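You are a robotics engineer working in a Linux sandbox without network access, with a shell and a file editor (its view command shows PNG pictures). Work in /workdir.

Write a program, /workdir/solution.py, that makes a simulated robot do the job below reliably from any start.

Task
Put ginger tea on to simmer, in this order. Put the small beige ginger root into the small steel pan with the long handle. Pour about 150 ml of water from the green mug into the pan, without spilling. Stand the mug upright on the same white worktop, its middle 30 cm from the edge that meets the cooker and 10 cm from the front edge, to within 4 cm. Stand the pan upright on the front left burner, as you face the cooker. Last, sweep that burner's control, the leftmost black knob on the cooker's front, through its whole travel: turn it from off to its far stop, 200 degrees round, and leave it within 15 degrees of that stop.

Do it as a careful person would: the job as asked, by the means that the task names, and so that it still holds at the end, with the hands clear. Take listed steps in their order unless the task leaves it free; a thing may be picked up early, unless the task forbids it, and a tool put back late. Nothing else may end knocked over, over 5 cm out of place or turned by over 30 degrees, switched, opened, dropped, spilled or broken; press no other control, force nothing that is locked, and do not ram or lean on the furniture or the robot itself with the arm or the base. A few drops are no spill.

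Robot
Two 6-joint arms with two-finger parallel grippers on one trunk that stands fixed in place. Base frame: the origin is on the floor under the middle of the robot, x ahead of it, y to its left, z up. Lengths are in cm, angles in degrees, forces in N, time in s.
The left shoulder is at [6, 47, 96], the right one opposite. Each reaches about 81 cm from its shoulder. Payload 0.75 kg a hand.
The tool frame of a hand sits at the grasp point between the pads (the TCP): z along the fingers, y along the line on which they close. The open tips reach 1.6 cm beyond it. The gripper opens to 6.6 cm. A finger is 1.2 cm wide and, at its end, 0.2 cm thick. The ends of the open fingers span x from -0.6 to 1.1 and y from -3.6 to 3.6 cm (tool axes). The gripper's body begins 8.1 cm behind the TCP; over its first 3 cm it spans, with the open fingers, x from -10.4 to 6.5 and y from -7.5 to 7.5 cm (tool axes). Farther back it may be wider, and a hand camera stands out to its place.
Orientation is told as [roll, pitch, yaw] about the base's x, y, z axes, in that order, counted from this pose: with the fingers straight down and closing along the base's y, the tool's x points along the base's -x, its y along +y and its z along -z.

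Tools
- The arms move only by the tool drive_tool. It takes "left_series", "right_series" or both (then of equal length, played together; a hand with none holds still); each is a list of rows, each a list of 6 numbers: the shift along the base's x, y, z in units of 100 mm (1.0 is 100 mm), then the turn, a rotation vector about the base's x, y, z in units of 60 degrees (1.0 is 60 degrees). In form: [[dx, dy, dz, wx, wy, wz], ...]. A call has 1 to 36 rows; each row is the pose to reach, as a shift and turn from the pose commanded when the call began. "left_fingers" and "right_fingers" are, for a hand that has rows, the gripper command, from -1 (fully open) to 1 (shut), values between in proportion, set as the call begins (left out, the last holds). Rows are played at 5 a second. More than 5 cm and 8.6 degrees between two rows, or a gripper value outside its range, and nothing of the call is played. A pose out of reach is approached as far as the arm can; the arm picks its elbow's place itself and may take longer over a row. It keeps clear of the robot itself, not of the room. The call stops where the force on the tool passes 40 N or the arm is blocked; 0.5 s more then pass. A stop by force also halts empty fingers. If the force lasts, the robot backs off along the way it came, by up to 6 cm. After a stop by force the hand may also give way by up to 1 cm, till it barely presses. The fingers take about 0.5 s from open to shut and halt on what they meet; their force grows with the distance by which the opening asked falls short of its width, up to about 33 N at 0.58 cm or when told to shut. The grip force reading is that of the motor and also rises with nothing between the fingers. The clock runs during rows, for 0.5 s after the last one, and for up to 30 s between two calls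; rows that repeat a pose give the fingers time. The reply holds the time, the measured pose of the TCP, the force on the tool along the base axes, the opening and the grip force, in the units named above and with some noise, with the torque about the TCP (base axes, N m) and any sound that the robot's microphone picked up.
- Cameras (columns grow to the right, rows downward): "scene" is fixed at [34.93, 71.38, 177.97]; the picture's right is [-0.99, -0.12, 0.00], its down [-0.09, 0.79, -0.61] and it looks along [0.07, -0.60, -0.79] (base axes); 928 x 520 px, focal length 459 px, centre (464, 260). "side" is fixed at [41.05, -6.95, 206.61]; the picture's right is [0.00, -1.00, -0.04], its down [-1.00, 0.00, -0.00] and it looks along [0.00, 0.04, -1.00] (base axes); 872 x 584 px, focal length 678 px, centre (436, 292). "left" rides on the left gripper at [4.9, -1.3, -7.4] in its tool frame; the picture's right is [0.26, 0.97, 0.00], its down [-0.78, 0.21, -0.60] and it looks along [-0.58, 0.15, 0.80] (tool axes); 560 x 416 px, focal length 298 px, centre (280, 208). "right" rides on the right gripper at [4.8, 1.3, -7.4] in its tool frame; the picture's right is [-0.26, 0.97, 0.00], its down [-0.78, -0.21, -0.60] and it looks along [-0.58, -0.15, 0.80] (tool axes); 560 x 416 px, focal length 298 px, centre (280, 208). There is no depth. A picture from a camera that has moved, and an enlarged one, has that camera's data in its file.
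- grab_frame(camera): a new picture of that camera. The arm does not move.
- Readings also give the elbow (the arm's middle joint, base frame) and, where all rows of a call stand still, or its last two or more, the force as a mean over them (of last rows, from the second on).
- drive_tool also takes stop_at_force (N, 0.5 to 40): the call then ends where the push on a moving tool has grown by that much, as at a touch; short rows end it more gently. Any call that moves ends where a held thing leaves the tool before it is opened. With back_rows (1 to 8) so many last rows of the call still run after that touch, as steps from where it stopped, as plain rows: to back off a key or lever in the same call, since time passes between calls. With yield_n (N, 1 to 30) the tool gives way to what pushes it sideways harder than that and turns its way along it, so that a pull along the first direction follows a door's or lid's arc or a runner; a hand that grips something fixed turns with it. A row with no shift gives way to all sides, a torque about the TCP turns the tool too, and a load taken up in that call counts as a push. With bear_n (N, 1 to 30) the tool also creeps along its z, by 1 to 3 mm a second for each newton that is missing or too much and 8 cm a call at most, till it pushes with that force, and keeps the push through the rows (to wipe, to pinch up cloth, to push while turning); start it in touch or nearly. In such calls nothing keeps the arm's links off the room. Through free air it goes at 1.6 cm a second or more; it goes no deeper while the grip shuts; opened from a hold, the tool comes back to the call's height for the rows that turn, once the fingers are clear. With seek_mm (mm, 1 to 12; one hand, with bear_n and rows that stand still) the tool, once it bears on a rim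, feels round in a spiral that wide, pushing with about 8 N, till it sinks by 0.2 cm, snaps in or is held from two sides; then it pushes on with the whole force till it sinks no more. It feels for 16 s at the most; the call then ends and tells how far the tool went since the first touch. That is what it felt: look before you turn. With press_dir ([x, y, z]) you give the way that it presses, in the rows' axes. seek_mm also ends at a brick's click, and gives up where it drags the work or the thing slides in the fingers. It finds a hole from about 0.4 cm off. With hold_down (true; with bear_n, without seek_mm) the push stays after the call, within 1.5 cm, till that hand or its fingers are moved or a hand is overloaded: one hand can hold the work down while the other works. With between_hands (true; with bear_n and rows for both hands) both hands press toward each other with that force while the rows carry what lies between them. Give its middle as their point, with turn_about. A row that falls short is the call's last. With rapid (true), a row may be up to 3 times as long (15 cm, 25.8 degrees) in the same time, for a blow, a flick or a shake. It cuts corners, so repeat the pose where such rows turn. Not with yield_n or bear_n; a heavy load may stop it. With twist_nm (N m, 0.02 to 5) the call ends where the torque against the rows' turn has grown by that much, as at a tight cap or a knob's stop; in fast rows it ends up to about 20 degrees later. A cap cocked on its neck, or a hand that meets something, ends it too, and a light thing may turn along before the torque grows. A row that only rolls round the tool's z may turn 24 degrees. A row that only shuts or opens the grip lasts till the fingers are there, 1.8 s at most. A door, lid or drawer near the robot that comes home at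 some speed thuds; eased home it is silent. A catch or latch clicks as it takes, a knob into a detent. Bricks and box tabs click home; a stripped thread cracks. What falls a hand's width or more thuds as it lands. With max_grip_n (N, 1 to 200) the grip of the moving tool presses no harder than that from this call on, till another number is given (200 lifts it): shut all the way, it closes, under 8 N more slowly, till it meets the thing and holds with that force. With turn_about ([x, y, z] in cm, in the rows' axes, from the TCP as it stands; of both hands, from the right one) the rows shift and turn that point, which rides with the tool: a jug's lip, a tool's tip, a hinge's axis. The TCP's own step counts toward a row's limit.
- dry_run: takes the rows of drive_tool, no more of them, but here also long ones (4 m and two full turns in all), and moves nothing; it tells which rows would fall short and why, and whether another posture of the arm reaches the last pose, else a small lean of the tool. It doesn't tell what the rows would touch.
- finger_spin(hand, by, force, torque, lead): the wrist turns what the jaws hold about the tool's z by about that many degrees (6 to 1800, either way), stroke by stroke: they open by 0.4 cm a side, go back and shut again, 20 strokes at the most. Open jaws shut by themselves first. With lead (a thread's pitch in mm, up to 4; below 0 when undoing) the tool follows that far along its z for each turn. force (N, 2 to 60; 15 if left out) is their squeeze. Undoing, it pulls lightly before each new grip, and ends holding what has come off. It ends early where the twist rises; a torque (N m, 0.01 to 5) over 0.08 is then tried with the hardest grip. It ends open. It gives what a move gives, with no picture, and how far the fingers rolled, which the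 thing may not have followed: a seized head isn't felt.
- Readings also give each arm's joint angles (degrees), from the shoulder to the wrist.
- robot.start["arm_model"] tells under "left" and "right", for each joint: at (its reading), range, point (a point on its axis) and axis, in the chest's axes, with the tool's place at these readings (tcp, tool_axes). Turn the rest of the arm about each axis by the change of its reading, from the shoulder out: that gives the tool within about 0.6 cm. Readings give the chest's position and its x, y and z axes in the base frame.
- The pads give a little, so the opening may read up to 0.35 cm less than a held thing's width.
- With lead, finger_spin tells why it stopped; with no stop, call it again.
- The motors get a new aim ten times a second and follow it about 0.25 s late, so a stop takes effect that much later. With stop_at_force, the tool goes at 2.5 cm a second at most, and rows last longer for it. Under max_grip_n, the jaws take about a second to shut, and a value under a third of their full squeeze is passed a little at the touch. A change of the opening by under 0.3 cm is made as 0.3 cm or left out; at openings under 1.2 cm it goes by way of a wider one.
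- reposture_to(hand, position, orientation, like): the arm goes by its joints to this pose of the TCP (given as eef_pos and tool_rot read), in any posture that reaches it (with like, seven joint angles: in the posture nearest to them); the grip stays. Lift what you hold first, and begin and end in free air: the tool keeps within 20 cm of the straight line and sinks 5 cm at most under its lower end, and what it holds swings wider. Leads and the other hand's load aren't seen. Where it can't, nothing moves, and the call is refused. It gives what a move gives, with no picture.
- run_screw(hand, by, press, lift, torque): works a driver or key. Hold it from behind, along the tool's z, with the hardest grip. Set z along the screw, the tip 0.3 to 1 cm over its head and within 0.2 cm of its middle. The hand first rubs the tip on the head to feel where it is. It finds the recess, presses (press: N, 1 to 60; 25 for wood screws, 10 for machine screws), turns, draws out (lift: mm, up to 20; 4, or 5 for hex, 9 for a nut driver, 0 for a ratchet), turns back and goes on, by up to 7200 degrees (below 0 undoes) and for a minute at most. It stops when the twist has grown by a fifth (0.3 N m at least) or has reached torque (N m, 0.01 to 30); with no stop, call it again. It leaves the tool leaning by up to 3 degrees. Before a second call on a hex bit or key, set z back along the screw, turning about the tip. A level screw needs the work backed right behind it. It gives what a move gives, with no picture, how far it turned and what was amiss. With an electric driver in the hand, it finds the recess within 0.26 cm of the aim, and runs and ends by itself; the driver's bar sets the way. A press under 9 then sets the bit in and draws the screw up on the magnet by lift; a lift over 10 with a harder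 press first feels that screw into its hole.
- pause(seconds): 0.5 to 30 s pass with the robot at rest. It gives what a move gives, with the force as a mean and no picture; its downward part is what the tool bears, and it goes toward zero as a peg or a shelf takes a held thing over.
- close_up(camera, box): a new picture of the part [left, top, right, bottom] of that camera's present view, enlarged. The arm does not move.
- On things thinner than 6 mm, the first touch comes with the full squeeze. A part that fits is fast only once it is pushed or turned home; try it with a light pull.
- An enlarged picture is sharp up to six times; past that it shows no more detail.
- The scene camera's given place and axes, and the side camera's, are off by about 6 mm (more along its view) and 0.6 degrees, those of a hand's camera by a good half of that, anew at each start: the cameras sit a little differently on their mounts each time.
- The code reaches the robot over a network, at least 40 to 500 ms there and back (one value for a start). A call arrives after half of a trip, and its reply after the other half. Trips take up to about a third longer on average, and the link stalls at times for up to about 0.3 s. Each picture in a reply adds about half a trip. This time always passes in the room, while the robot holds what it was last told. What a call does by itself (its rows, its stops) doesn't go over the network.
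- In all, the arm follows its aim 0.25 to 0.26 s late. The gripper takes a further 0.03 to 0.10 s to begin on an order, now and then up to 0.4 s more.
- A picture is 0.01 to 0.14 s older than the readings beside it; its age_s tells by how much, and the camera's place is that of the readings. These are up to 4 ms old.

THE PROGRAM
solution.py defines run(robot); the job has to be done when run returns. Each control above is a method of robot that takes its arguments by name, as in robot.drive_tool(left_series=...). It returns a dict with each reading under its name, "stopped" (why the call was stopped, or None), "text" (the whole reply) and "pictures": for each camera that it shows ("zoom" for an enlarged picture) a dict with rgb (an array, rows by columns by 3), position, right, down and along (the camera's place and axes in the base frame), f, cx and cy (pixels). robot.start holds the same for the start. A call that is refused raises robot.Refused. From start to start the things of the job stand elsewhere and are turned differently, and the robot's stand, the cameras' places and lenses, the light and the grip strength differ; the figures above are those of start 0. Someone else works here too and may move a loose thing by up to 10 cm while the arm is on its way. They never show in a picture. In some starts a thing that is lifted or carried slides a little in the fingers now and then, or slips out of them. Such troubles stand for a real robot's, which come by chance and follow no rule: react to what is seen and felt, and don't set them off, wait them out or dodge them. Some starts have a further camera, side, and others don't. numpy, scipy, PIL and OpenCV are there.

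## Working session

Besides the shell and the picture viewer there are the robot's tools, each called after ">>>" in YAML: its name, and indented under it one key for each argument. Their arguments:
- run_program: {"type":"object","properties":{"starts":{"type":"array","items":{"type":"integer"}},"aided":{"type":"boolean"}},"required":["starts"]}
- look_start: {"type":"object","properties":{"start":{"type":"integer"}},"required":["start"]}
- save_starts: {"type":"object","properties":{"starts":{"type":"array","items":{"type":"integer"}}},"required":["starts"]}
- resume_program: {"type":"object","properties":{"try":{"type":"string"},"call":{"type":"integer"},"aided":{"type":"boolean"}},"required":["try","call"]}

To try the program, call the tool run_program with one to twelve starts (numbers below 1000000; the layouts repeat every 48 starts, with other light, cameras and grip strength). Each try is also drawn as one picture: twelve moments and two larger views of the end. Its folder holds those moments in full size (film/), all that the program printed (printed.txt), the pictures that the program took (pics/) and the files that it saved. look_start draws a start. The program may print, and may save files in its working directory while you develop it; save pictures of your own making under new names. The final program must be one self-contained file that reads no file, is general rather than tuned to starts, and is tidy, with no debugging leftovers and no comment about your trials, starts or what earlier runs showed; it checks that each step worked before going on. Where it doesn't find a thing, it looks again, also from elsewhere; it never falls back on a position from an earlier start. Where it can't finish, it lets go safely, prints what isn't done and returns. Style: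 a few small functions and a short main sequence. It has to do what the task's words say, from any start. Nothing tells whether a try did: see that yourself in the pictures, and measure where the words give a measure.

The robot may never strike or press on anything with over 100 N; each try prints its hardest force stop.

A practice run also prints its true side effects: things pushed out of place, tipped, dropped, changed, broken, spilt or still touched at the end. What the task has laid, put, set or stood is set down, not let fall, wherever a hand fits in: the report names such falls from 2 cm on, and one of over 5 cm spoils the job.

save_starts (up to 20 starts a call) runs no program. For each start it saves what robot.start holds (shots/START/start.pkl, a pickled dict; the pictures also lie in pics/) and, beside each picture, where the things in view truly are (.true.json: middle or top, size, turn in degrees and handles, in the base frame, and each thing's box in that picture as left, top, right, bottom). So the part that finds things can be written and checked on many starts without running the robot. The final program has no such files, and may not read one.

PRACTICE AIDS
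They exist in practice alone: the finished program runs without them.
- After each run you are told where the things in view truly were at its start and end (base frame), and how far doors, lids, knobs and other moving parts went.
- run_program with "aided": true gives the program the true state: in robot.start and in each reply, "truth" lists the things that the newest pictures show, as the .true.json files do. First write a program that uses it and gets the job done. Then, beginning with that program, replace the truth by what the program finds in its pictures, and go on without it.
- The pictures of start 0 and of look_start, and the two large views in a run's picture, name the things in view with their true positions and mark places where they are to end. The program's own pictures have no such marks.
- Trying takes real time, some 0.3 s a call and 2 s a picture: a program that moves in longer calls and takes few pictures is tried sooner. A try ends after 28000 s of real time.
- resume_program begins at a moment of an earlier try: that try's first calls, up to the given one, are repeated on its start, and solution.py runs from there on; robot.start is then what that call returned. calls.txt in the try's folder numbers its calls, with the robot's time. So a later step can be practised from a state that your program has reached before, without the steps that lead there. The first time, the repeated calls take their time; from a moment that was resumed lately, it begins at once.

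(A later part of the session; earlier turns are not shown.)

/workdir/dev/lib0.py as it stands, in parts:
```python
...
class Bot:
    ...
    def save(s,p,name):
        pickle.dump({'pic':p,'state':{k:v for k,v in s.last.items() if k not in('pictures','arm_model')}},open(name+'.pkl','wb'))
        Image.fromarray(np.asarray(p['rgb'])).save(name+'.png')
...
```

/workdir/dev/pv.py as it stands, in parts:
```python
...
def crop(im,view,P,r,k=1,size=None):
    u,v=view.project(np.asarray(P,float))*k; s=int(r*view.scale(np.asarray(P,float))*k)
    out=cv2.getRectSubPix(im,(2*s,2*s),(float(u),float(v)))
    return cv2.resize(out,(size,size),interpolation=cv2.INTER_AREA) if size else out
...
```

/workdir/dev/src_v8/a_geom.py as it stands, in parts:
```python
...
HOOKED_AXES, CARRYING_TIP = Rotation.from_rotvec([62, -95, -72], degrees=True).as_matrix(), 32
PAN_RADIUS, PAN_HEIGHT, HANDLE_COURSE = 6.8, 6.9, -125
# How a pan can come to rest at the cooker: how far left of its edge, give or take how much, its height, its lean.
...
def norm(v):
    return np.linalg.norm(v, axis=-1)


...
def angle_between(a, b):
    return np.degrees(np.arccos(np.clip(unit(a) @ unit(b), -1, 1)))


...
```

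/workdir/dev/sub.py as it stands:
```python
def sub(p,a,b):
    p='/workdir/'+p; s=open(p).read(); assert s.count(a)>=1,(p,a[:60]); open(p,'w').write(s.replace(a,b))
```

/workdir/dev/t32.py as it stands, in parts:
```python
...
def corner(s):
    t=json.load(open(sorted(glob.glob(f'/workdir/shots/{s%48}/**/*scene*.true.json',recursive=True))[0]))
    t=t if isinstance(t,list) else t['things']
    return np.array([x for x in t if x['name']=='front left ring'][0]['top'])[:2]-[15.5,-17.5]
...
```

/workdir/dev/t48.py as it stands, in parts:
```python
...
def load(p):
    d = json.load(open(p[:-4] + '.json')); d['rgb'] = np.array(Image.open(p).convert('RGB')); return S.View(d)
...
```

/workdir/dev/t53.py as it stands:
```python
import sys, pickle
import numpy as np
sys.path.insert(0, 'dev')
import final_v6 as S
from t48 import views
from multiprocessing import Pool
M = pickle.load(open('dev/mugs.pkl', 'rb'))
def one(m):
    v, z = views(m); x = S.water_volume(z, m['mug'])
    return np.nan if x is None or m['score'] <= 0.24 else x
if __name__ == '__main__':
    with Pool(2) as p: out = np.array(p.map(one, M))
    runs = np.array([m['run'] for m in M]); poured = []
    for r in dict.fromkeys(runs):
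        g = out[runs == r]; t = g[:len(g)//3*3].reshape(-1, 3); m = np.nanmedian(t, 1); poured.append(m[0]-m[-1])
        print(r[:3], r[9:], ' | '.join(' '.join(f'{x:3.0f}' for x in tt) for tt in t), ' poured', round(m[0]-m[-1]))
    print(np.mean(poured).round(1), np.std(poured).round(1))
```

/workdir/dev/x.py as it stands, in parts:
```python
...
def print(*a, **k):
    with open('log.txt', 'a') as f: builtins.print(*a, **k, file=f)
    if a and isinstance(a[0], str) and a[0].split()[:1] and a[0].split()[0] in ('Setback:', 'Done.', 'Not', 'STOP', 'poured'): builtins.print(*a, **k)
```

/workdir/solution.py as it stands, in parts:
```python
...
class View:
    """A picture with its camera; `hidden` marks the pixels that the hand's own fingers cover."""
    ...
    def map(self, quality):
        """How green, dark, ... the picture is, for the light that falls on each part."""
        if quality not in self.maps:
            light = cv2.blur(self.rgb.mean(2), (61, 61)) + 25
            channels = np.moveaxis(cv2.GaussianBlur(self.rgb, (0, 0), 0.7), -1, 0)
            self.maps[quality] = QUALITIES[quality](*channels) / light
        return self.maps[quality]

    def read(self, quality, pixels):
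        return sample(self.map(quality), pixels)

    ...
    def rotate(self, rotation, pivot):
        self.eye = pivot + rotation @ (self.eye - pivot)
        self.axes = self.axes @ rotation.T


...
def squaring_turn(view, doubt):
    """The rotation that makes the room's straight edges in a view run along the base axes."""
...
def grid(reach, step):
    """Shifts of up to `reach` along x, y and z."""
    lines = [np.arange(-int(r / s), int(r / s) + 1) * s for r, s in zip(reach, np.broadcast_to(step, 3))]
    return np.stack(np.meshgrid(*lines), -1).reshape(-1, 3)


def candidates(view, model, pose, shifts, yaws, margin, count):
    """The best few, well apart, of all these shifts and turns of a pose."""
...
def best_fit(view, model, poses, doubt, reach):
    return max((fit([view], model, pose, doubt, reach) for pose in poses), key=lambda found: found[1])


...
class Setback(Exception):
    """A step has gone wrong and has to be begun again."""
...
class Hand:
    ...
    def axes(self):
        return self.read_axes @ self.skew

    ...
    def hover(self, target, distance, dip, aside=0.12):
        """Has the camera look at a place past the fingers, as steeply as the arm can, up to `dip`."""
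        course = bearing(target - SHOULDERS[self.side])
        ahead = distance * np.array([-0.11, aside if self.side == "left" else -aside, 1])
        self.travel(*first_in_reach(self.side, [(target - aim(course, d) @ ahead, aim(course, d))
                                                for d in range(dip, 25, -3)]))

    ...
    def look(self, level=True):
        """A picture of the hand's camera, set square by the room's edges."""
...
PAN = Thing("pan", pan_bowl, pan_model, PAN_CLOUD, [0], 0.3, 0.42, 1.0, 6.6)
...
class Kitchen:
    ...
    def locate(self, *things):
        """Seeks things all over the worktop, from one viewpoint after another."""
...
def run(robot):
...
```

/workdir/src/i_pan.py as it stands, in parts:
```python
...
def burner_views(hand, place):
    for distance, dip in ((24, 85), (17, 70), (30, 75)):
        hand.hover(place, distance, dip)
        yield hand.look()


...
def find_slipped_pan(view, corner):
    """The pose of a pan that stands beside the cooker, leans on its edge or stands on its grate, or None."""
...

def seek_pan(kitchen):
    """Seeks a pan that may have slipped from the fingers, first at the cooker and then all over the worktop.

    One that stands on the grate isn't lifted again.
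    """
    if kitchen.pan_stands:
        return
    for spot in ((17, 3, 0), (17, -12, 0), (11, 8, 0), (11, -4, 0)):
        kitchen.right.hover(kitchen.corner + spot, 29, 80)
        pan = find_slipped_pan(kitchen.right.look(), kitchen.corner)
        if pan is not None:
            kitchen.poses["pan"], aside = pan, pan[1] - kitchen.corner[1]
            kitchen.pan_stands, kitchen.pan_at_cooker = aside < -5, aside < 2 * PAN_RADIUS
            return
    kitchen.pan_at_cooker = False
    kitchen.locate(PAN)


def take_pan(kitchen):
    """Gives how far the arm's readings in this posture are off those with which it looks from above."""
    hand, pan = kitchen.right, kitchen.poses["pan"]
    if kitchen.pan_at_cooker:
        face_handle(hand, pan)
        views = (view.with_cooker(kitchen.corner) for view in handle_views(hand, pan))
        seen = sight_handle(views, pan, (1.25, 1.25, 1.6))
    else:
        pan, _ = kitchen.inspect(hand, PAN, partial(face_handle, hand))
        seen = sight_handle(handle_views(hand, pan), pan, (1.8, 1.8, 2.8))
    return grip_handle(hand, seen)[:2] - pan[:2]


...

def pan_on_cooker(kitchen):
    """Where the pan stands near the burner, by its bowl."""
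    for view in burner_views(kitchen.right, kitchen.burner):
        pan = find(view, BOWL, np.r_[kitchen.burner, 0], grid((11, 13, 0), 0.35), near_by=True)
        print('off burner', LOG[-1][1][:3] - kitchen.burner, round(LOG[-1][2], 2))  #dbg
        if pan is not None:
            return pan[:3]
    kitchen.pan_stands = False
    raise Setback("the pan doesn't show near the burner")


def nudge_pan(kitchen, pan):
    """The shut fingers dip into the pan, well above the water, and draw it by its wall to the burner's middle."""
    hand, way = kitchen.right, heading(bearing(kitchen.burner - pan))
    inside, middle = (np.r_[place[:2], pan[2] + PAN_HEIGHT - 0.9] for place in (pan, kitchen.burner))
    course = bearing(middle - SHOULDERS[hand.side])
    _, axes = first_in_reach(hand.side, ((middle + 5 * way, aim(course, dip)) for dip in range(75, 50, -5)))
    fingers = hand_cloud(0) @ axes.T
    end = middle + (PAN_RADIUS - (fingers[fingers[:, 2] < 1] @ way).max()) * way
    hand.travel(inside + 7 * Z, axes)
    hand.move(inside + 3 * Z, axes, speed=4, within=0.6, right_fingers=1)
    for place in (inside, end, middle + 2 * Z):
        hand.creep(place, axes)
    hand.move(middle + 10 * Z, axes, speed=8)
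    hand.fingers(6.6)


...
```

```bash
cd /workdir/dev && cat > ed.py <<'EOF'
s=open('/workdir/src/i_pan.py').read()
a=s.index('def seek_pan'); b=s.index('def take_pan')
s=s[:a]+'''def seek_pan(kitchen):
    """Seeks a pan that may have slipped from the fingers, first at the cooker and then all over the worktop.

    One that stands on the burner isn't lifted again.
    """
    if kitchen.pan_stands or kitchen.burner is None:
        return
    for spot in ((17, 3, 0), (17, -12, 0), (11, 8, 0), (11, -4, 0)):
        kitchen.right.hover(kitchen.corner + spot, 29, 80)
        pan = find_slipped_pan(kitchen.right.look(), kitchen.corner)
        if pan is not None:
            kitchen.poses["pan"] = pan
            kitchen.pan_stands = norm(pan[:2] - kitchen.burner[:2]) < LONGEST_NUDGE - 1
            kitchen.pan_at_cooker = pan[1] < kitchen.corner[1] + 2 * PAN_RADIUS
            return
    kitchen.pan_at_cooker = False
    kitchen.locate(PAN)


'''+s[b:]
a=s.index('def pan_on_cooker'); b=s.index('def nudge_pan')
s=s[:a]+'''def pan_on_cooker(kitchen):
    """Where the pan stands upright on the burner, by its bowl."""
    for view in burner_views(kitchen.right, kitchen.burner):
        spots = candidates(view, pan_bowl, np.r_[kitchen.burner, 0, 0, 0], grid((7, 7, 0), 0.35), [0], 0.3, 6)
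        pan, score = best_fit(view, pan_bowl, spots, [2, 2, 1, 0, 0, 0], 0.6)
        print('off burner', pan[:3] - kitchen.burner, round(score, 2))  #dbg
        if score > 0.4 and norm(pan[:2] - kitchen.burner[:2]) < LONGEST_NUDGE:
            return pan[:3]
    kitchen.pan_stands = False
    raise Setback("the pan doesn't show on the burner")


'''+s[b:]
open('/workdir/src/i_pan.py','w').write(s)
from sub import sub
sub('src/a_geom.py','PAN_RADIUS, PAN_HEIGHT, HANDLE_COURSE = 6.8, 6.9, -125','PAN_RADIUS, PAN_HEIGHT, HANDLE_COURSE, LONGEST_NUDGE = 6.8, 6.9, -125, 6')
EOF
python3 ed.py && cd .. && dev/mk.sh && python3 dev/lint.py && cp solution.py dev/final_v9.py && rm -rf dev/src_v9 && cp -r src dev/src_v9 && diff dev/final_v8.py dev/final_v9.py; cat > dev/t77.py <<'EOF'
# the burner check, old against new, on the pictures of the last whole tries
import sys, glob, json, re
import numpy as np
from PIL import Image
from multiprocessing import Pool
sys.path.insert(0, 'dev')
import final_v9 as S
CORN={0:(41,-9),2:(36,-14),6:(31,-19),9:(31,-19),12:(31,1),21:(36,6),22:(41,-9),24:(31,-9),25:(41,-9),33:(31,1),43:(31,-4),44:(36,1)}
def one(run):
    c = CORN[int(run.split('start')[1]) % 48]; burner = np.r_[c[0]+15.5, c[1]-17.5, S.GRATE_Z]; out = [run[-5:]]
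    for p in sorted(glob.glob(run + '/pics/*right.png')):
        d = json.load(open(p[:-4] + '.json')); d['rgb'] = np.array(Image.open(p).convert('RGB')); v = S.View(d)
        if S.angle_between(v.axes[2], burner - v.eye) > 50 or v.eye[2] < 112 or S.norm(v.eye - burner) > 40: continue
        v.rotate(S.squaring_turn(v, 3.0), v.eye)
        spots = S.candidates(v, S.pan_bowl, np.r_[burner, 0, 0, 0], S.grid((7, 7, 0), 0.35), [0], 0.3, 6)
        pan, score = S.best_fit(v, S.pan_bowl, spots, [2, 2, 1, 0, 0, 0], 0.6)
        out += [p.split('/')[-1][:3], round(float(score), 2), round(float(S.norm(pan[:2]-burner[:2])), 1), '|']
    return out
with Pool(2) as P:
    for r in P.map(one, sorted(glob.glob('runs/113_*'))): print(*r)
EOF
OMP_NUM_THREADS=1 timeout 100 python3 dev/t77.py
```

```text
built
1496 lines
29c29
< PAN_RADIUS, PAN_HEIGHT, HANDLE_COURSE = 6.8, 6.9, -125
---
> PAN_RADIUS, PAN_HEIGHT, HANDLE_COURSE, LONGEST_NUDGE = 6.8, 6.9, -125, 6
1302,1303c1302,1306
<     """Seeks a pan that may have slipped from the fingers, first at the cooker and then all over the worktop."""
<     if kitchen.pan_stands:
---
>     """Seeks a pan that may have slipped from the fingers, first at the cooker and then all over the worktop.
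> 
>     One that stands on the burner isn't lifted again.
>     """
>     if kitchen.pan_stands or kitchen.burner is None:
1308,1309c1311
<         kitchen.pan_at_cooker = pan is not None
<         if kitchen.pan_at_cooker:
---
>         if pan is not None:
1310a1313,1314
>             kitchen.pan_stands = norm(pan[:2] - kitchen.burner[:2]) < LONGEST_NUDGE - 1
>             kitchen.pan_at_cooker = pan[1] < kitchen.corner[1] + 2 * PAN_RADIUS
1311a1316
>     kitchen.pan_at_cooker = False
1351c1356
<     """Where the pan stands near the burner, by its bowl."""
---
>     """Where the pan stands upright on the burner, by its bowl."""
1353,1354c1358,1360
<         pan = find(view, BOWL, np.r_[kitchen.burner, 0], grid((11, 11, 0), 0.35), near_by=True)
<         if pan is not None:
---
>         spots = candidates(view, pan_bowl, np.r_[kitchen.burner, 0, 0, 0], grid((7, 7, 0), 0.35), [0], 0.3, 6)
>         pan, score = best_fit(view, pan_bowl, spots, [2, 2, 1, 0, 0, 0], 0.6)
>         if score > 0.4 and norm(pan[:2] - kitchen.burner[:2]) < LONGEST_NUDGE:
1357c1363
<     raise Setback("the pan doesn't show near the burner")
---
>     raise Setback("the pan doesn't show on the burner")
43200 072 0.25 9.0 | 091 0.19 10.3 | 097 0.19 8.3 | 101 0.18 8.2 | 105 0.19 8.7 | 112 0.15 10.3 | 152 0.3 5.3 | 186 0.62 1.4 |
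43202 150 0.28 7.0 | 180 0.66 0.3 |
43206 146 0.19 0.8 | 176 0.63 0.7 |
43209 152 0.26 6.9 | 182 0.61 2.6 |
43212 070 0.1 8.5 | 089 0.17 8.4 | 094 0.1 7.5 | 097 0.15 9.3 | 101 0.11 9.1 | 108 0.1 9.7 | 145 0.24 5.6 | 182 0.63 0.6 |
43221 141 0.22 3.2 | 174 0.56 0.5 |
43222 068 0.15 10.3 | 086 0.14 9.6 | 090 0.18 10.4 | 094 0.18 10.3 | 098 0.11 8.6 | 105 0.13 10.2 | 146 0.27 5.2 | 180 0.62 0.8 |
43224 074 0.12 7.2 | 092 0.1 7.1 | 096 0.1 9.0 | 099 0.14 7.8 | 103 0.12 8.7 | 110 0.1 7.8 | 148 0.2 6.3 | 183 0.63 0.3 |
43225 064 0.16 9.5 | 080 0.13 10.3 | 086 0.09 8.3 | 090 0.18 9.7 | 095 0.15 9.3 | 102 0.16 7.2 | 141 0.24 5.1 | 173 0.59 1.1 |
43233 066 0.1 9.7 | 090 0.11 7.5 | 093 0.13 8.4 | 097 0.11 7.7 | 101 0.12 8.9 | 108 0.09 9.3 | 145 0.27 4.9 | 178 0.63 1.1 |
43243 072 0.12 8.0 | 089 0.15 8.4 | 094 0.13 8.2 | 097 0.15 8.5 | 101 0.13 8.4 | 108 0.17 8.5 | 146 0.27 8.6 | 177 0.63 0.4 |
43244 067 0.19 9.3 | 087 0.18 9.4 | 091 0.18 7.6 | 094 0.15 7.4 | 098 0.18 9.2 | 105 0.18 9.3 | 144 0.19 2.9 | 177 0.63 0.5 |
```

```bash
cd /workdir && cmp solution.py dev/final_v9.py
```

```text
(no output)
```

>>> run_program:
  starts: [48001,48003,48008,48017,48023,48027,48029,48030,48036,48038,48041,48046]

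```text
start 48001: the program ran to its end; ended at 414 s after 219 calls; force stops 0; side effects: none; picture: runs/116_start48001/film.png
truly, at the start (base frame, cm): ginger root middle [33.5, -2.9, 92.4], turned 70.0 degrees; milk pan middle [51.9, 1.9, 96.3], turned -125.0 degrees; mug middle [38.4, 12.9, 96.1], turned 150.0 degrees; left worktop top [44.0, 23.0, 91.4], turned -90.0 degrees; front left ring top [46.5, -26.5, 94.6], turned -90.0 degrees; front left knob middle [26.8, -22.9, 85.3], turned to 0.0 degrees (shut 0.0, open 200.0); back right knob middle [26.8, -60.0, 85.3], turned to 0.0 degrees (shut 0.0, open 200.0); back left knob middle [26.8, -34.0, 85.3], turned to 0.0 degrees (shut 0.0, open 200.0); burner cap middle [46.5, -67.5, 92.7], turned -90.0 degrees; burner cap middle [46.5, -26.5, 92.7], turned -90.0 degrees; right hob grate middle [58.2, -64.6, 92.7], turned -90.0 degrees; front right knob middle [26.8, -71.1, 85.3], turned to 0.0 degrees (shut 0.0, open 200.0); left hob grate middle [58.2, -29.4, 92.7], turned -90.0 degrees; orange middle [64.9, 29.8, 98.0], turned -54.0 degrees; orange middle [70.2, 35.9, 99.2], turned -110.0 degrees
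truly, at the end (base frame, cm): ginger root middle [45.8, -24.3, 96.1], turned 140.0 degrees; milk pan middle [41.8, -31.0, 99.5], turned -125.0 degrees; mug middle [40.5, 21.5, 96.1], turned 151.0 degrees; left worktop top [44.0, 23.0, 91.4], turned -90.0 degrees; front left ring top [46.5, -26.5, 94.6], turned -90.0 degrees; front left knob middle [26.8, -22.9, 85.3], turned to 200.0 degrees (shut 0.0, open 200.0); back right knob middle [26.8, -60.0, 85.3], turned to 0.0 degrees (shut 0.0, open 200.0); back left knob middle [26.8, -34.0, 85.3], turned to 0.0 degrees (shut 0.0, open 200.0); burner cap middle [46.5, -67.5, 92.7], turned -90.0 degrees; burner cap middle [46.5, -26.5, 92.7], turned -90.0 degrees; front right knob middle [26.8, -71.1, 85.3], turned to 0.0 degrees (shut 0.0, open 200.0); right hob grate middle [58.2, -64.6, 92.7], turned -90.0 degrees; left hob grate middle [58.2, -29.3, 92.7], turned -90.0 degrees; orange middle [64.9, 29.8, 98.0], turned -54.0 degrees
truly, parts that move: front left knob turns from 0 (shut) to 200 (open) degrees: 0 at the start, 0 to 200 on the way, 200 at the end; back right knob turns from 0 (shut) to 200 (open) degrees: 0 at the start, 0 to 0 on the way, 0 at the end; back left knob turns from 0 (shut) to 200 (open) degrees: 0 at the start, 0 to 0 on the way, 0 at the end; front right knob turns from 0 (shut) to 200 (open) degrees: 0 at the start, 0 to 0 on the way, 0 at the end; utensil drawer slides from 0 (shut) to 400 (open) mm: 0 at the start, 0 to 0 on the way, 0 at the end; oven door turns from 0 (shut) to 88 (open) degrees: -0 at the start, -0 to -0 on the way, -0 at the end
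Done.

start 48003: the program ran to its end; ended at 340 s after 221 calls; force stops 0; side effects: none; picture: runs/116_start48003/film.png
truly, at the start (base frame, cm): ginger root middle [39.0, 11.7, 92.4], turned -78.0 degrees; milk pan middle [56.9, 16.9, 96.3], turned -125.0 degrees; mug middle [43.4, 27.9, 96.1], turned 150.0 degrees; left worktop top [49.0, 38.0, 91.4], turned -90.0 degrees; front left ring top [51.5, -11.5, 94.6], turned -90.0 degrees; front left knob middle [31.8, -7.9, 85.3], turned to 0.0 degrees (shut 0.0, open 200.0); back right knob middle [31.8, -45.0, 85.3], turned to 0.0 degrees (shut 0.0, open 200.0); front right knob middle [31.8, -56.1, 85.3], turned to 0.0 degrees (shut 0.0, open 200.0); burner cap middle [51.5, -52.5, 92.7], turned -90.0 degrees; right hob grate middle [63.2, -49.6, 92.7], turned -90.0 degrees; back left knob middle [31.8, -19.0, 85.3], turned to 0.0 degrees (shut 0.0, open 200.0); pink gerbera middle [76.2, 13.6, 115.6], turned -90.0 degrees
truly, at the end (base frame, cm): ginger root middle [51.9, -9.8, 96.1], turned -28.0 degrees; milk pan middle [47.3, -17.0, 99.5], turned -126.0 degrees; mug middle [45.4, 36.1, 96.1], turned 160.0 degrees; left worktop top [49.0, 38.0, 91.4], turned -90.0 degrees; front left ring top [51.5, -11.5, 94.6], turned -90.0 degrees; front left knob middle [31.8, -7.9, 85.3], turned to 200.0 degrees (shut 0.0, open 200.0); back right knob middle [31.8, -45.0, 85.3], turned to 0.0 degrees (shut 0.0, open 200.0); front right knob middle [31.8, -56.1, 85.3], turned to 0.0 degrees (shut 0.0, open 200.0); burner cap middle [51.5, -52.5, 92.7], turned -90.0 degrees; right hob grate middle [63.2, -49.6, 92.7], turned -90.0 degrees; back left knob middle [31.8, -19.0,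 85.3], turned to 0.0 degrees (shut 0.0, open 200.0)
truly, parts that move: front left knob turns from 0 (shut) to 200 (open) degrees: 0 at the start, 0 to 200 on the way, 200 at the end; back right knob turns from 0 (shut) to 200 (open) degrees: 0 at the start, 0 to 0 on the way, 0 at the end; front right knob turns from 0 (shut) to 200 (open) degrees: 0 at the start, 0 to 0 on the way, 0 at the end; back left knob turns from 0 (shut) to 200 (open) degrees: 0 at the start, 0 to 0 on the way, 0 at the end; utensil drawer slides from 0 (shut) to 400 (open) mm: 0 at the start, 0 to 0 on the way, 0 at the end; oven door turns from 0 (shut) to 88 (open) degrees: -0 at the start, -0 to -0 on the way, -0 at the end
Done.

start 48008: the program ran to its end; ended at 383 s after 228 calls; force stops 0; side effects: ginger root was let fall 3 cm into its place; picture: runs/116_start48008/film.png
truly, at the start (base frame, cm): ginger root middle [43.6, -3.0, 92.4], turned 64.0 degrees; milk pan middle [61.9, 1.9, 96.3], turned -125.0 degrees; mug middle [48.4, 12.9, 96.1], turned 150.0 degrees; left worktop top [54.0, 23.0, 91.4], turned -90.0 degrees; front left ring top [56.5, -26.5, 94.6], turned -90.0 degrees; front left knob middle [36.8, -22.9, 85.3], turned to 0.0 degrees (shut 0.0, open 200.0); back right knob middle [36.8, -60.0, 85.3], turned to 0.0 degrees (shut 0.0, open 200.0); back left knob middle [36.8, -34.0, 85.3], turned to 0.0 degrees (shut 0.0, open 200.0); front right knob middle [36.8, -71.1, 85.3], turned to 0.0 degrees (shut 0.0, open 200.0); burner cap middle [56.5, -67.5, 92.7], turned -90.0 degrees; burner cap middle [56.5, -26.5, 92.7], turned -90.0 degrees
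truly, at the end (base frame, cm): ginger root middle [56.0, -26.2, 96.1], turned 154.0 degrees; milk pan middle [51.3, -32.3, 99.5], turned -125.0 degrees; mug middle [50.5, 21.5, 96.1], turned 154.0 degrees; left worktop top [54.0, 23.0, 91.4], turned -90.0 degrees; front left ring top [56.5, -26.5, 94.6], turned -90.0 degrees; front left knob middle [36.8, -22.9, 85.3], turned to 198.7 degrees (shut 0.0, open 200.0); back right knob middle [36.8, -60.0, 85.3], turned to 0.0 degrees (shut 0.0, open 200.0); back left knob middle [36.8, -34.0, 85.3], turned to 0.0 degrees (shut 0.0, open 200.0); front right knob middle [36.8, -71.1, 85.3], turned to 0.0 degrees (shut 0.0, open 200.0); burner cap middle [56.5, -67.5, 92.7], turned -90.0 degrees; burner cap middle [56.5, -26.5, 92.7], turned -90.0 degrees
truly, parts that move: front left knob turns from 0 (shut) to 200 (open) degrees: 0 at the start, 0 to 200 on the way, 198.7 at the end; back right knob turns from 0 (shut) to 200 (open) degrees: 0 at the start, 0 to 0 on the way, 0 at the end; back left knob turns from 0 (shut) to 200 (open) degrees: 0 at the start, 0 to 0 on the way, 0 at the end; front right knob turns from 0 (shut) to 200 (open) degrees: 0 at the start, 0 to 0 on the way, 0 at the end; utensil drawer slides from 0 (shut) to 400 (open) mm: 0 at the start, 0 to 0 on the way, 0 at the end; oven door turns from 0 (shut) to 88 (open) degrees: -0 at the start, -0 to -0 on the way, -0 at the end
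Done.

start 48017: the program ran to its end; ended at 389 s after 242 calls; force stops 0; side effects: none; picture: runs/116_start48017/film.png
truly, at the start (base frame, cm): ginger root middle [39.3, 8.2, 92.4], turned 78.0 degrees; milk pan middle [56.9, 11.9, 96.3], turned -125.0 degrees; mug middle [43.4, 22.9, 96.1], turned 150.0 degrees; left worktop top [49.0, 33.0, 91.4], turned -90.0 degrees; front left ring top [51.5, -16.5, 94.6], turned -90.0 degrees; front left knob middle [31.8, -12.9, 85.3], turned to 0.0 degrees (shut 0.0, open 200.0); back right knob middle [31.8, -50.0, 85.3], turned to 0.0 degrees (shut 0.0, open 200.0); burner cap middle [51.5, -57.5, 92.7], turned -90.0 degrees; front right knob middle [31.8, -61.1, 85.3], turned to 0.0 degrees (shut 0.0, open 200.0); back left knob middle [31.8, -24.0, 85.3], turned to 0.0 degrees (shut 0.0, open 200.0); right hob grate middle [63.2, -54.6, 92.7], turned -90.0 degrees; burner cap middle [51.5, -16.5, 92.7], turned -90.0 degrees
truly, at the end (base frame, cm): ginger root middle [49.2, -14.2, 96.1], turned 157.0 degrees; milk pan middle [45.4, -21.8, 99.5], turned -124.0 degrees; mug middle [44.9, 29.9, 96.1], turned 162.0 degrees; left worktop top [49.0, 33.0, 91.4], turned -90.0 degrees; front left ring top [51.5, -16.5, 94.6], turned -90.0 degrees; front left knob middle [31.8, -12.9, 85.3], turned to 200.0 degrees (shut 0.0, open 200.0); back right knob middle [31.8, -50.0, 85.3], turned to 0.0 degrees (shut 0.0, open 200.0); front right knob middle [31.8, -61.1, 85.3], turned to 0.0 degrees (shut 0.0, open 200.0); burner cap middle [51.5, -57.5, 92.7], turned -90.0 degrees; back left knob middle [31.8, -24.0, 85.3], turned to 0.0 degrees (shut 0.0, open 200.0); right hob grate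 middle [63.2, -54.6, 92.7], turned -90.0 degrees
truly, parts that move: front left knob turns from 0 (shut) to 200 (open) degrees: 0 at the start, 0 to 200 on the way, 200 at the end; back right knob turns from 0 (shut) to 200 (open) degrees: 0 at the start, 0 to 0 on the way, 0 at the end; front right knob turns from 0 (shut) to 200 (open) degrees: 0 at the start, 0 to 0 on the way, 0 at the end; back left knob turns from 0 (shut) to 200 (open) degrees: 0 at the start, 0 to 0 on the way, 0 at the end; utensil drawer slides from 0 (shut) to 400 (open) mm: 0 at the start, 0 to 0 on the way, 0 at the end; oven door turns from 0 (shut) to 88 (open) degrees: -0 at the start, -0 to -0 on the way, -0 at the end
Done.

start 48023: the program ran to its end; ended at 385 s after 258 calls; force stops 0; side effects: none; picture: runs/116_start48023/film.png
truly, at the start (base frame, cm): ginger root middle [33.2, 16.6, 92.4], turned -69.0 degrees; milk pan middle [51.9, 16.9, 96.3], turned -125.0 degrees; mug middle [38.4, 27.9, 96.1], turned 150.0 degrees; left worktop top [44.0, 38.0, 91.4], turned -90.0 degrees; front left ring top [46.5, -11.5, 94.6], turned -90.0 degrees; front left knob middle [26.8, -7.9, 85.3], turned to 0.0 degrees (shut 0.0, open 200.0); burner cap middle [46.5, -52.5, 92.7], turned -90.0 degrees; back right knob middle [26.8, -45.0, 85.3], turned to 0.0 degrees (shut 0.0, open 200.0); front right knob middle [26.8, -56.1, 85.3], turned to 0.0 degrees (shut 0.0, open 200.0); right hob grate middle [58.2, -49.6, 92.7], turned -90.0 degrees; pink gerbera middle [71.2, 13.6, 115.6], turned -90.0 degrees; back left knob middle [26.8, -19.0, 85.3], turned to 0.0 degrees (shut 0.0, open 200.0); apple middle [65.5, 30.2, 97.5], turned -104.0 degrees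; pink gerbera middle [71.4, 18.8, 115.3], turned -90.0 degrees; orange middle [64.9, 44.8, 98.0], turned -54.0 degrees; orange middle [68.3, 37.4, 98.3], turned -51.0 degrees
truly, at the end (base frame, cm): ginger root middle [46.1, -10.1, 96.1], turned -17.0 degrees; milk pan middle [41.5, -17.4, 99.5], turned -124.0 degrees; mug middle [39.8, 34.6, 96.1], turned 161.0 degrees; left worktop top [44.0, 38.0, 91.4], turned -90.0 degrees; front left ring top [46.5, -11.5, 94.6], turned -90.0 degrees; front left knob middle [26.8, -7.9, 85.3], turned to 200.0 degrees (shut 0.0, open 200.0); burner cap middle [46.5, -52.5, 92.7], turned -90.0 degrees; back right knob middle [26.8, -45.0, 85.3], turned to 0.0 degrees (shut 0.0, open 200.0); front right knob middle [26.8, -56.1, 85.3], turned to 0.0 degrees (shut 0.0, open 200.0); right hob grate middle [58.2, -49.6, 92.7], turned -90.0 degrees; back left knob middle [26.8, -19.0, 85.3], turned to 0.0 degrees (shut 0.0, open 200.0); orange middle [64.9, 44.8, 98.0], turned -54.0 degrees
truly, parts that move: front left knob turns from 0 (shut) to 200 (open) degrees: 0 at the start, 0 to 200 on the way, 200 at the end; back right knob turns from 0 (shut) to 200 (open) degrees: 0 at the start, 0 to 0 on the way, 0 at the end; front right knob turns from 0 (shut) to 200 (open) degrees: 0 at the start, 0 to 0 on the way, 0 at the end; back left knob turns from 0 (shut) to 200 (open) degrees: 0 at the start, 0 to 0 on the way, 0 at the end; utensil drawer slides from 0 (shut) to 400 (open) mm: 0 at the start, 0 to 0 on the way, 0 at the end; oven door turns from 0 (shut) to 88 (open) degrees: -0 at the start, -0 to -0 on the way, -0 at the end
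Done.

start 48027: the program ran to its end; ended at 396 s after 233 calls; force stops 0; side effects: none; picture: runs/116_start48027/film.png
truly, at the start (base frame, cm): ginger root middle [38.2, 4.4, 92.4], turned -72.0 degrees; milk pan middle [56.9, 6.9, 96.3], turned -125.0 degrees; mug middle [43.4, 17.9, 96.1], turned 150.0 degrees; left worktop top [49.0, 28.0, 91.4], turned -90.0 degrees; front left ring top [51.5, -21.5, 94.6], turned -90.0 degrees; front left knob middle [31.8, -17.9, 85.3], turned to 0.0 degrees (shut 0.0, open 200.0); back right knob middle [31.8, -55.0, 85.3], turned to 0.0 degrees (shut 0.0, open 200.0); burner cap middle [51.5, -62.5, 92.7], turned -90.0 degrees; back left knob middle [31.8, -29.0, 85.3], turned to 0.0 degrees (shut 0.0, open 200.0); front right knob middle [31.8, -66.1, 85.3], turned to 0.0 degrees (shut 0.0, open 200.0); burner cap middle [51.5, -21.5, 92.7], turned -90.0 degrees; right hob grate middle [63.2, -59.6, 92.7], turned -90.0 degrees; left hob grate middle [63.2, -24.4, 92.7], turned -90.0 degrees
truly, at the end (base frame, cm): ginger root middle [51.5, -21.4, 96.2], turned -34.0 degrees; milk pan middle [47.7, -28.3, 99.5], turned -129.0 degrees; mug middle [46.2, 26.8, 96.1], turned 152.0 degrees; left worktop top [49.0, 28.0, 91.4], turned -90.0 degrees; front left ring top [51.5, -21.5, 94.6], turned -90.0 degrees; front left knob middle [31.8, -17.9, 85.3], turned to 195.0 degrees (shut 0.0, open 200.0); back right knob middle [31.8, -55.0, 85.3], turned to 0.0 degrees (shut 0.0, open 200.0); back left knob middle [31.8, -29.0, 85.3], turned to 0.0 degrees (shut 0.0, open 200.0); front right knob middle [31.8, -66.1, 85.3], turned to 0.0 degrees (shut 0.0, open 200.0); burner cap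 middle [51.5, -62.5, 92.7], turned -90.0 degrees; burner cap middle [51.5, -21.5, 92.7], turned -90.0 degrees; right hob grate middle [63.2, -59.6, 92.7], turned -90.0 degrees
truly, parts that move: front left knob turns from 0 (shut) to 200 (open) degrees: 0 at the start, 0 to 200 on the way, 195 at the end; back right knob turns from 0 (shut) to 200 (open) degrees: 0 at the start, 0 to 0 on the way, 0 at the end; back left knob turns from 0 (shut) to 200 (open) degrees: 0 at the start, 0 to 0 on the way, 0 at the end; front right knob turns from 0 (shut) to 200 (open) degrees: 0 at the start, 0 to 0 on the way, 0 at the end; utensil drawer slides from 0 (shut) to 400 (open) mm: 0 at the start, 0 to 0 on the way, 0 at the end; oven door turns from 0 (shut) to 88 (open) degrees: -0 at the start, -0 to -0 on the way, -0 at the end
Done.

start 48029: the program ran to its end; ended at 418 s after 257 calls; force stops 0; side effects: none; picture: runs/116_start48029/film.png
truly, at the start (base frame, cm): ginger root middle [37.8, 11.0, 92.4], turned -84.0 degrees; milk pan middle [56.9, 16.9, 96.3], turned -125.0 degrees; mug middle [43.4, 27.9, 96.1], turned 150.0 degrees; left worktop top [49.0, 38.0, 91.4], turned -90.0 degrees; front left ring top [51.5, -11.5, 94.6], turned -90.0 degrees; front left knob middle [31.8, -7.9, 85.3], turned to 0.0 degrees (shut 0.0, open 200.0); back right knob middle [31.8, -45.0, 85.3], turned to 0.0 degrees (shut 0.0, open 200.0); front right knob middle [31.8, -56.1, 85.3], turned to 0.0 degrees (shut 0.0, open 200.0); burner cap middle [51.5, -52.5, 92.7], turned -90.0 degrees; right hob grate middle [63.2, -49.6, 92.7], turned -90.0 degrees; back left knob middle [31.8, -19.0, 85.3], turned to 0.0 degrees (shut 0.0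, open 200.0); pink gerbera middle [76.2, 13.6, 115.6], turned -90.0 degrees
truly, at the end (base frame, cm): ginger root middle [50.1, -11.1, 96.1], turned -26.0 degrees; milk pan middle [46.4, -17.8, 99.5], turned -125.0 degrees; mug middle [45.5, 36.1, 96.1], turned 161.0 degrees; left worktop top [49.0, 38.0, 91.4], turned -90.0 degrees; front left ring top [51.5, -11.5, 94.6], turned -90.0 degrees; front left knob middle [31.8, -7.9, 85.3], turned to 199.6 degrees (shut 0.0, open 200.0); back right knob middle [31.8, -45.0, 85.3], turned to 0.0 degrees (shut 0.0, open 200.0); front right knob middle [31.8, -56.1, 85.3], turned to 0.0 degrees (shut 0.0, open 200.0); burner cap middle [51.5, -52.5, 92.7], turned -90.0 degrees; right hob grate middle [63.2, -49.6, 92.7], turned -90.0 degrees; back left knob middle [31.8, -19.0, 85.3], turned to 0.0 degrees (shut 0.0, open 200.0)
truly, parts that move: front left knob turns from 0 (shut) to 200 (open) degrees: 0 at the start, 0 to 200 on the way, 199.6 at the end; back right knob turns from 0 (shut) to 200 (open) degrees: 0 at the start, 0 to 0 on the way, 0 at the end; front right knob turns from 0 (shut) to 200 (open) degrees: 0 at the start, 0 to 0 on the way, 0 at the end; back left knob turns from 0 (shut) to 200 (open) degrees: 0 at the start, 0 to 0 on the way, 0 at the end; utensil drawer slides from 0 (shut) to 400 (open) mm: 0 at the start, 0 to 0 on the way, 0 at the end; oven door turns from 0 (shut) to 88 (open) degrees: -0 at the start, -0 to -0 on the way, -0 at the end
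Done.

start 48030: the program ran to its end; ended at 379 s after 232 calls; force stops 0; side effects: ginger root was let fall 3 cm into its place; picture: runs/116_start48030/film.png
truly, at the start (base frame, cm): ginger root middle [44.2, -2.8, 92.4], turned -79.0 degrees; milk pan middle [61.9, 1.8, 96.3], turned -125.0 degrees; mug middle [48.5, 12.9, 96.1], turned 150.0 degrees; left worktop top [54.0, 23.0, 91.4], turned -90.0 degrees; front left ring top [56.5, -26.5, 94.6], turned -90.0 degrees; front left knob middle [36.8, -22.9, 85.3], turned to 0.0 degrees (shut 0.0, open 200.0); back left knob middle [36.8, -34.0, 85.3], turned to 0.0 degrees (shut 0.0, open 200.0); burner cap middle [56.5, -26.5, 92.7], turned -90.0 degrees
truly, at the end (base frame, cm): ginger root middle [58.1, -28.0, 96.1], turned -60.0 degrees; milk pan middle [51.7, -33.6, 99.5], turned -130.0 degrees; mug middle [50.2, 20.9, 96.1], turned 170.0 degrees; left worktop top [54.0, 23.0, 91.4], turned -90.0 degrees; front left ring top [56.5, -26.5, 94.6], turned -90.0 degrees; front left knob middle [36.8, -22.9, 85.3], turned to 200.0 degrees (shut 0.0, open 200.0); back left knob middle [36.8, -34.0, 85.3], turned to 0.0 degrees (shut 0.0, open 200.0); back right knob middle [36.8, -60.0, 85.3], turned to 0.0 degrees (shut 0.0, open 200.0); front right knob middle [36.8, -71.1, 85.3], turned to 0.0 degrees (shut 0.0, open 200.0); burner cap middle [56.5, -26.5, 92.7], turned -90.0 degrees; burner cap middle [56.5, -67.5, 92.7], turned -90.0 degrees
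truly, parts that move: front left knob turns from 0 (shut) to 200 (open) degrees: 0 at the start, 0 to 200 on the way, 200 at the end; back left knob turns from 0 (shut) to 200 (open) degrees: 0 at the start, 0 to 0 on the way, 0 at the end; back right knob turns from 0 (shut) to 200 (open) degrees: 0 at the start, 0 to 0 on the way, 0 at the end; front right knob turns from 0 (shut) to 200 (open) degrees: 0 at the start, 0 to 0 on the way, 0 at the end; utensil drawer slides from 0 (shut) to 400 (open) mm: 0 at the start, 0 to 0 on the way, 0 at the end; oven door turns from 0 (shut) to 88 (open) degrees: -0 at the start, -0 to -0 on the way, -0 at the end
Done.

start 48036: the program ran to its end; ended at 408 s after 249 calls; force stops 0; side effects: ginger root was let fall 4 cm into its place; picture: runs/116_start48036/film.png
truly, at the start (base frame, cm): ginger root middle [43.8, -1.8, 92.4], turned -97.0 degrees; milk pan middle [61.9, 1.9, 96.3], turned -125.0 degrees; mug middle [48.4, 12.9, 96.1], turned 150.0 degrees; left worktop top [54.0, 23.0, 91.4], turned -90.0 degrees; front left ring top [56.5, -26.5, 94.6], turned -90.0 degrees; front left knob middle [36.8, -22.9, 85.3], turned to 0.0 degrees (shut 0.0, open 200.0); back left knob middle [36.8, -34.0, 85.3], turned to 0.0 degrees (shut 0.0, open 200.0); back right knob middle [36.8, -60.0, 85.3], turned to 0.0 degrees (shut 0.0, open 200.0); front right knob middle [36.8, -71.1, 85.3], turned to 0.0 degrees (shut 0.0, open 200.0); burner cap middle [56.5, -26.5, 92.7], turned -90.0 degrees; burner cap middle [56.5, -67.5, 92.7], turned -90.0 degrees
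truly, at the end (base frame, cm): ginger root middle [58.8, -29.5, 96.1], turned -31.0 degrees; milk pan middle [51.9, -33.2, 99.5], turned -130.0 degrees; mug middle [50.5, 22.3, 96.1], turned 152.0 degrees; left worktop top [54.0, 23.0, 91.4], turned -90.0 degrees; front left ring top [56.5, -26.5, 94.6], turned -90.0 degrees; front left knob middle [36.8, -22.9, 85.3], turned to 200.0 degrees (shut 0.0, open 200.0); back left knob middle [36.8, -34.0, 85.3], turned to 0.0 degrees (shut 0.0, open 200.0); back right knob middle [36.8, -60.0, 85.3], turned to 0.0 degrees (shut 0.0, open 200.0); front right knob middle [36.8, -71.1, 85.3], turned to 0.0 degrees (shut 0.0, open 200.0); burner cap middle [56.5, -26.5, 92.7], turned -90.0 degrees; burner cap middle [56.5, -67.5, 92.7], turned -90.0 degrees
truly, parts that move: front left knob turns from 0 (shut) to 200 (open) degrees: 0 at the start, 0 to 200 on the way, 200 at the end; back left knob turns from 0 (shut) to 200 (open) degrees: 0 at the start, 0 to 0 on the way, 0 at the end; back right knob turns from 0 (shut) to 200 (open) degrees: 0 at the start, 0 to 0 on the way, 0 at the end; front right knob turns from 0 (shut) to 200 (open) degrees: 0 at the start, 0 to 0 on the way, 0 at the end; utensil drawer slides from 0 (shut) to 400 (open) mm: 0 at the start, 0 to 0 on the way, 0 at the end; oven door turns from 0 (shut) to 88 (open) degrees: -0 at the start, -0 to -0 on the way, -0 at the end
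Done.

start 48038: the program ran to its end; ended at 410 s after 243 calls; force stops 0; side effects: none; picture: runs/116_start48038/film.png
truly, at the start (base frame, cm): ginger root middle [38.5, 11.1, 92.4], turned 111.0 degrees; milk pan middle [56.9, 16.9, 96.3], turned -125.0 degrees; mug middle [43.4, 27.9, 96.1], turned 150.0 degrees; left worktop top [49.0, 38.0, 91.4], turned -90.0 degrees; front left ring top [51.5, -11.5, 94.6], turned -90.0 degrees; front left knob middle [31.8, -7.9, 85.3], turned to 0.0 degrees (shut 0.0, open 200.0); back right knob middle [31.8, -45.0, 85.3], turned to 0.0 degrees (shut 0.0, open 200.0); front right knob middle [31.8, -56.1, 85.3], turned to 0.0 degrees (shut 0.0, open 200.0); burner cap middle [51.5, -52.5, 92.7], turned -90.0 degrees; right hob grate middle [63.2, -49.6, 92.7], turned -90.0 degrees; back left knob middle [31.8, -19.0, 85.3], turned to 0.0 degrees (shut 0.0, open 200.0)
truly, at the end (base frame, cm): ginger root middle [50.7, -11.0, 96.1], turned 158.0 degrees; milk pan middle [46.0, -17.8, 99.5], turned -126.0 degrees; mug middle [45.5, 36.3, 96.1], turned 159.0 degrees; left worktop top [49.0, 38.0, 91.4], turned -90.0 degrees; front left ring top [51.5, -11.5, 94.6], turned -90.0 degrees; front left knob middle [31.8, -7.9, 85.3], turned to 200.0 degrees (shut 0.0, open 200.0); back right knob middle [31.8, -45.0, 85.3], turned to 0.0 degrees (shut 0.0, open 200.0); front right knob middle [31.8, -56.1, 85.3], turned to 0.0 degrees (shut 0.0, open 200.0); burner cap middle [51.5, -52.5, 92.7], turned -90.0 degrees; right hob grate middle [63.2, -49.6, 92.7], turned -90.0 degrees; back left knob middle [31.8, -19.0, 85.3], turned to 0.0 degrees (shut 0.0, open 200.0)
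truly, parts that move: front left knob turns from 0 (shut) to 200 (open) degrees: 0 at the start, 0 to 200 on the way, 200 at the end; back right knob turns from 0 (shut) to 200 (open) degrees: 0 at the start, 0 to 0 on the way, 0 at the end; front right knob turns from 0 (shut) to 200 (open) degrees: 0 at the start, 0 to 0 on the way, 0 at the end; back left knob turns from 0 (shut) to 200 (open) degrees: 0 at the start, 0 to 0 on the way, 0 at the end; utensil drawer slides from 0 (shut) to 400 (open) mm: 0 at the start, 0 to 0 on the way, 0 at the end; oven door turns from 0 (shut) to 88 (open) degrees: -0 at the start, -0 to -0 on the way, -0 at the end
Done.

start 48041: the program ran to its end; ended at 399 s after 264 calls; force stops 0; side effects: none; picture: runs/116_start48041/film.png
truly, at the start (base frame, cm): ginger root middle [38.7, 9.1, 92.4], turned 117.0 degrees; milk pan middle [56.9, 16.9, 96.3], turned -125.0 degrees; mug middle [43.4, 27.9, 96.1], turned 150.0 degrees; left worktop top [49.0, 38.0, 91.4], turned -90.0 degrees; front left ring top [51.5, -11.5, 94.6], turned -90.0 degrees; front left knob middle [31.8, -7.9, 85.3], turned to 0.0 degrees (shut 0.0, open 200.0); back right knob middle [31.8, -45.0, 85.3], turned to 0.0 degrees (shut 0.0, open 200.0); front right knob middle [31.8, -56.1, 85.3], turned to 0.0 degrees (shut 0.0, open 200.0); burner cap middle [51.5, -52.5, 92.7], turned -90.0 degrees; right hob grate middle [63.2, -49.6, 92.7], turned -90.0 degrees; back left knob middle [31.8, -19.0, 85.3], turned to 0.0 degrees (shut 0.0, open 200.0)
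truly, at the end (base frame, cm): ginger root middle [51.8, -10.4, 96.1], turned 151.0 degrees; milk pan middle [46.9, -17.6, 99.5], turned -128.0 degrees; mug middle [45.1, 34.7, 96.1], turned 165.0 degrees; left worktop top [49.0, 38.0, 91.4], turned -90.0 degrees; front left ring top [51.5, -11.5, 94.6], turned -90.0 degrees; front left knob middle [31.8, -7.9, 85.3], turned to 200.0 degrees (shut 0.0, open 200.0); back right knob middle [31.8, -45.0, 85.3], turned to 0.0 degrees (shut 0.0, open 200.0); front right knob middle [31.8, -56.1, 85.3], turned to 0.0 degrees (shut 0.0, open 200.0); burner cap middle [51.5, -52.5, 92.7], turned -90.0 degrees; right hob grate middle [63.2, -49.6, 92.7], turned -90.0 degrees; back left knob middle [31.8, -19.0, 85.3], turned to 0.0 degrees (shut 0.0, open 200.0)
truly, parts that move: front left knob turns from 0 (shut) to 200 (open) degrees: 0 at the start, 0 to 200 on the way, 200 at the end; back right knob turns from 0 (shut) to 200 (open) degrees: 0 at the start, 0 to 0 on the way, 0 at the end; front right knob turns from 0 (shut) to 200 (open) degrees: 0 at the start, 0 to 0 on the way, 0 at the end; back left knob turns from 0 (shut) to 200 (open) degrees: 0 at the start, 0 to 0 on the way, 0 at the end; utensil drawer slides from 0 (shut) to 400 (open) mm: 0 at the start, 0 to 0 on the way, 0 at the end; oven door turns from 0 (shut) to 88 (open) degrees: -0 at the start, -0 to -0 on the way, -0 at the end
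Done.

start 48046: the program ran to its end; ended at 379 s after 217 calls; force stops 0; side effects: ginger root was let fall 3 cm into its place; picture: runs/116_start48046/film.png
truly, at the start (base frame, cm): ginger root middle [39.3, -6.9, 92.4], turned -94.0 degrees; milk pan middle [56.9, -3.1, 96.3], turned -125.0 degrees; mug middle [43.4, 7.9, 96.1], turned 150.0 degrees; left worktop top [49.0, 18.0, 91.4], turned -90.0 degrees; front left ring top [51.5, -31.5, 94.6], turned -90.0 degrees; front left knob middle [31.8, -27.9, 85.3], turned to 0.0 degrees (shut 0.0, open 200.0); back left knob middle [31.8, -39.0, 85.3], turned to 0.0 degrees (shut 0.0, open 200.0); burner cap middle [51.5, -31.5, 92.7], turned -90.0 degrees; back right knob middle [31.8, -65.0, 85.3], turned to 0.0 degrees (shut 0.0, open 200.0); burner cap middle [51.5, -72.5, 92.7], turned -90.0 degrees; left hob grate middle [63.2, -34.4, 92.7], turned -90.0 degrees; front right knob middle [31.8, -76.1, 85.3], turned to 0.0 degrees (shut 0.0, open 200.0); right hob grate middle [63.2, -69.6, 92.7], turned -90.0 degrees
truly, at the end (base frame, cm): ginger root middle [51.2, -30.4, 96.1], turned -52.0 degrees; milk pan middle [47.2, -36.2, 99.5], turned -124.0 degrees; mug middle [45.6, 16.2, 96.1], turned 154.0 degrees; left worktop top [49.0, 18.0, 91.4], turned -90.0 degrees; front left ring top [51.5, -31.5, 94.6], turned -90.0 degrees; front left knob middle [31.8, -27.9, 85.3], turned to 200.0 degrees (shut 0.0, open 200.0); back left knob middle [31.8, -39.0, 85.3], turned to 0.0 degrees (shut 0.0, open 200.0); back right knob middle [31.8, -65.0, 85.3], turned to 0.0 degrees (shut 0.0, open 200.0); burner cap middle [51.5, -31.5, 92.7], turned -90.0 degrees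; burner cap middle [51.5, -72.5, 92.7], turned -90.0 degrees; front right knob middle [31.8, -76.1, 85.3], turned to 0.0 degrees (shut 0.0, open 200.0); left hob grate middle [63.2, -34.3, 92.7], turned -90.0 degrees
truly, parts that move: front left knob turns from 0 (shut) to 200 (open) degrees: 0 at the start, 0 to 200 on the way, 200 at the end; back left knob turns from 0 (shut) to 200 (open) degrees: 0 at the start, 0 to 0 on the way, 0 at the end; back right knob turns from 0 (shut) to 200 (open) degrees: 0 at the start, 0 to 0 on the way, 0 at the end; front right knob turns from 0 (shut) to 200 (open) degrees: 0 at the start, 0 to 0 on the way, 0 at the end; utensil drawer slides from 0 (shut) to 400 (open) mm: 0 at the start, 0 to 0 on the way, 0 at the end; oven door turns from 0 (shut) to 88 (open) degrees: -0 at the start, -0 to -0 on the way, -0 at the end
Done.
```

```bash
cd /workdir; OMP_NUM_THREADS=1 python3 dev/t48.py 116 && OMP_NUM_THREADS=1 python3 dev/t53.py; cmp solution.py dev/final_v9.py && echo same; python3 dev/lint.py; grep -n -i -E "open\(|pickle|truth|dbg|start [0-9]|run [0-9]" solution.py; grep -n "#" solution.py | grep -v -- "-----"
python3 - <<'EOF'
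import numpy as np
from PIL import Image
import glob
rows=[]
for r in sorted(glob.glob('/workdir/runs/116_start*')):
    im=Image.open(r+'/film.png').convert('RGB'); rows.append(np.array(im.crop((0,620,640,980)).resize((427,240))))
Image.fromarray(np.vstack([np.hstack(rows[i:i+3]) for i in range(0,12,3)])).save('/workdir/dev/o71.png')
mug=[((40.5,21.5),(44,23)),((45.4,36.1),(49,38)),((50.5,21.5),(54,23)),((44.9,29.9),(49,33)),((39.8,34.6),(44,38)),((46.2,26.8),(49,28)),((45.5,36.1),(49,38)),((50.2,20.9),(54,23)),((50.5,22.3),(54,23)),((45.5,36.3),(49,38)),((45.1,34.7),(49,38)),((45.6,16.2),(49,18))]
print([round(float(np.hypot(*(np.array(m)-np.array(w)+[3,2]))),1) for m,w in mug])
EOF
```

```text
75
75
116 48001 215 215 200 |  54  54  54  poured 161
116 48003 206 206 205 |  50  53  49  poured 156
116 48008 212 210 208 |  66  65  67  poured 143
116 48017 199 198 196 |  40  38  40  poured 158
116 48023 201 201 200 |  49  48  49  poured 152
116 48027 208 201 200 |  54  55  54  poured 147
116 48029 198 196 194 |  47  49  44  poured 149
116 48030 200 198 196 |  52  51  52  poured 145
116 48036 202 202 195 |  54  54  52  poured 148
116 48038 216 205 204 |  56  58  54  poured 148
116 48041 203 204 202 |  49  51  50 |  50  63 nan  poured 147
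116 48046 211 207 205 |  55  55  53  poured 152
150.5 5.1
same
1496 lines
30:# How a pan can come to rest at the cooker: how far left of its edge, give or take how much, its height, its lean.
228:# A pose is [x, y, z, yaw, lean about x, lean about y]. A model takes the camera's place in the
229:# thing's own frame and gives the edges seen from there.
781:# `body` is the part of `model` that is sought first, turned by each of `yaws`, to within `margin`.
[0.7, 0.6, 0.7, 1.6, 1.8, 0.8, 0.5, 0.8, 1.4, 0.6, 1.6, 0.4]
```

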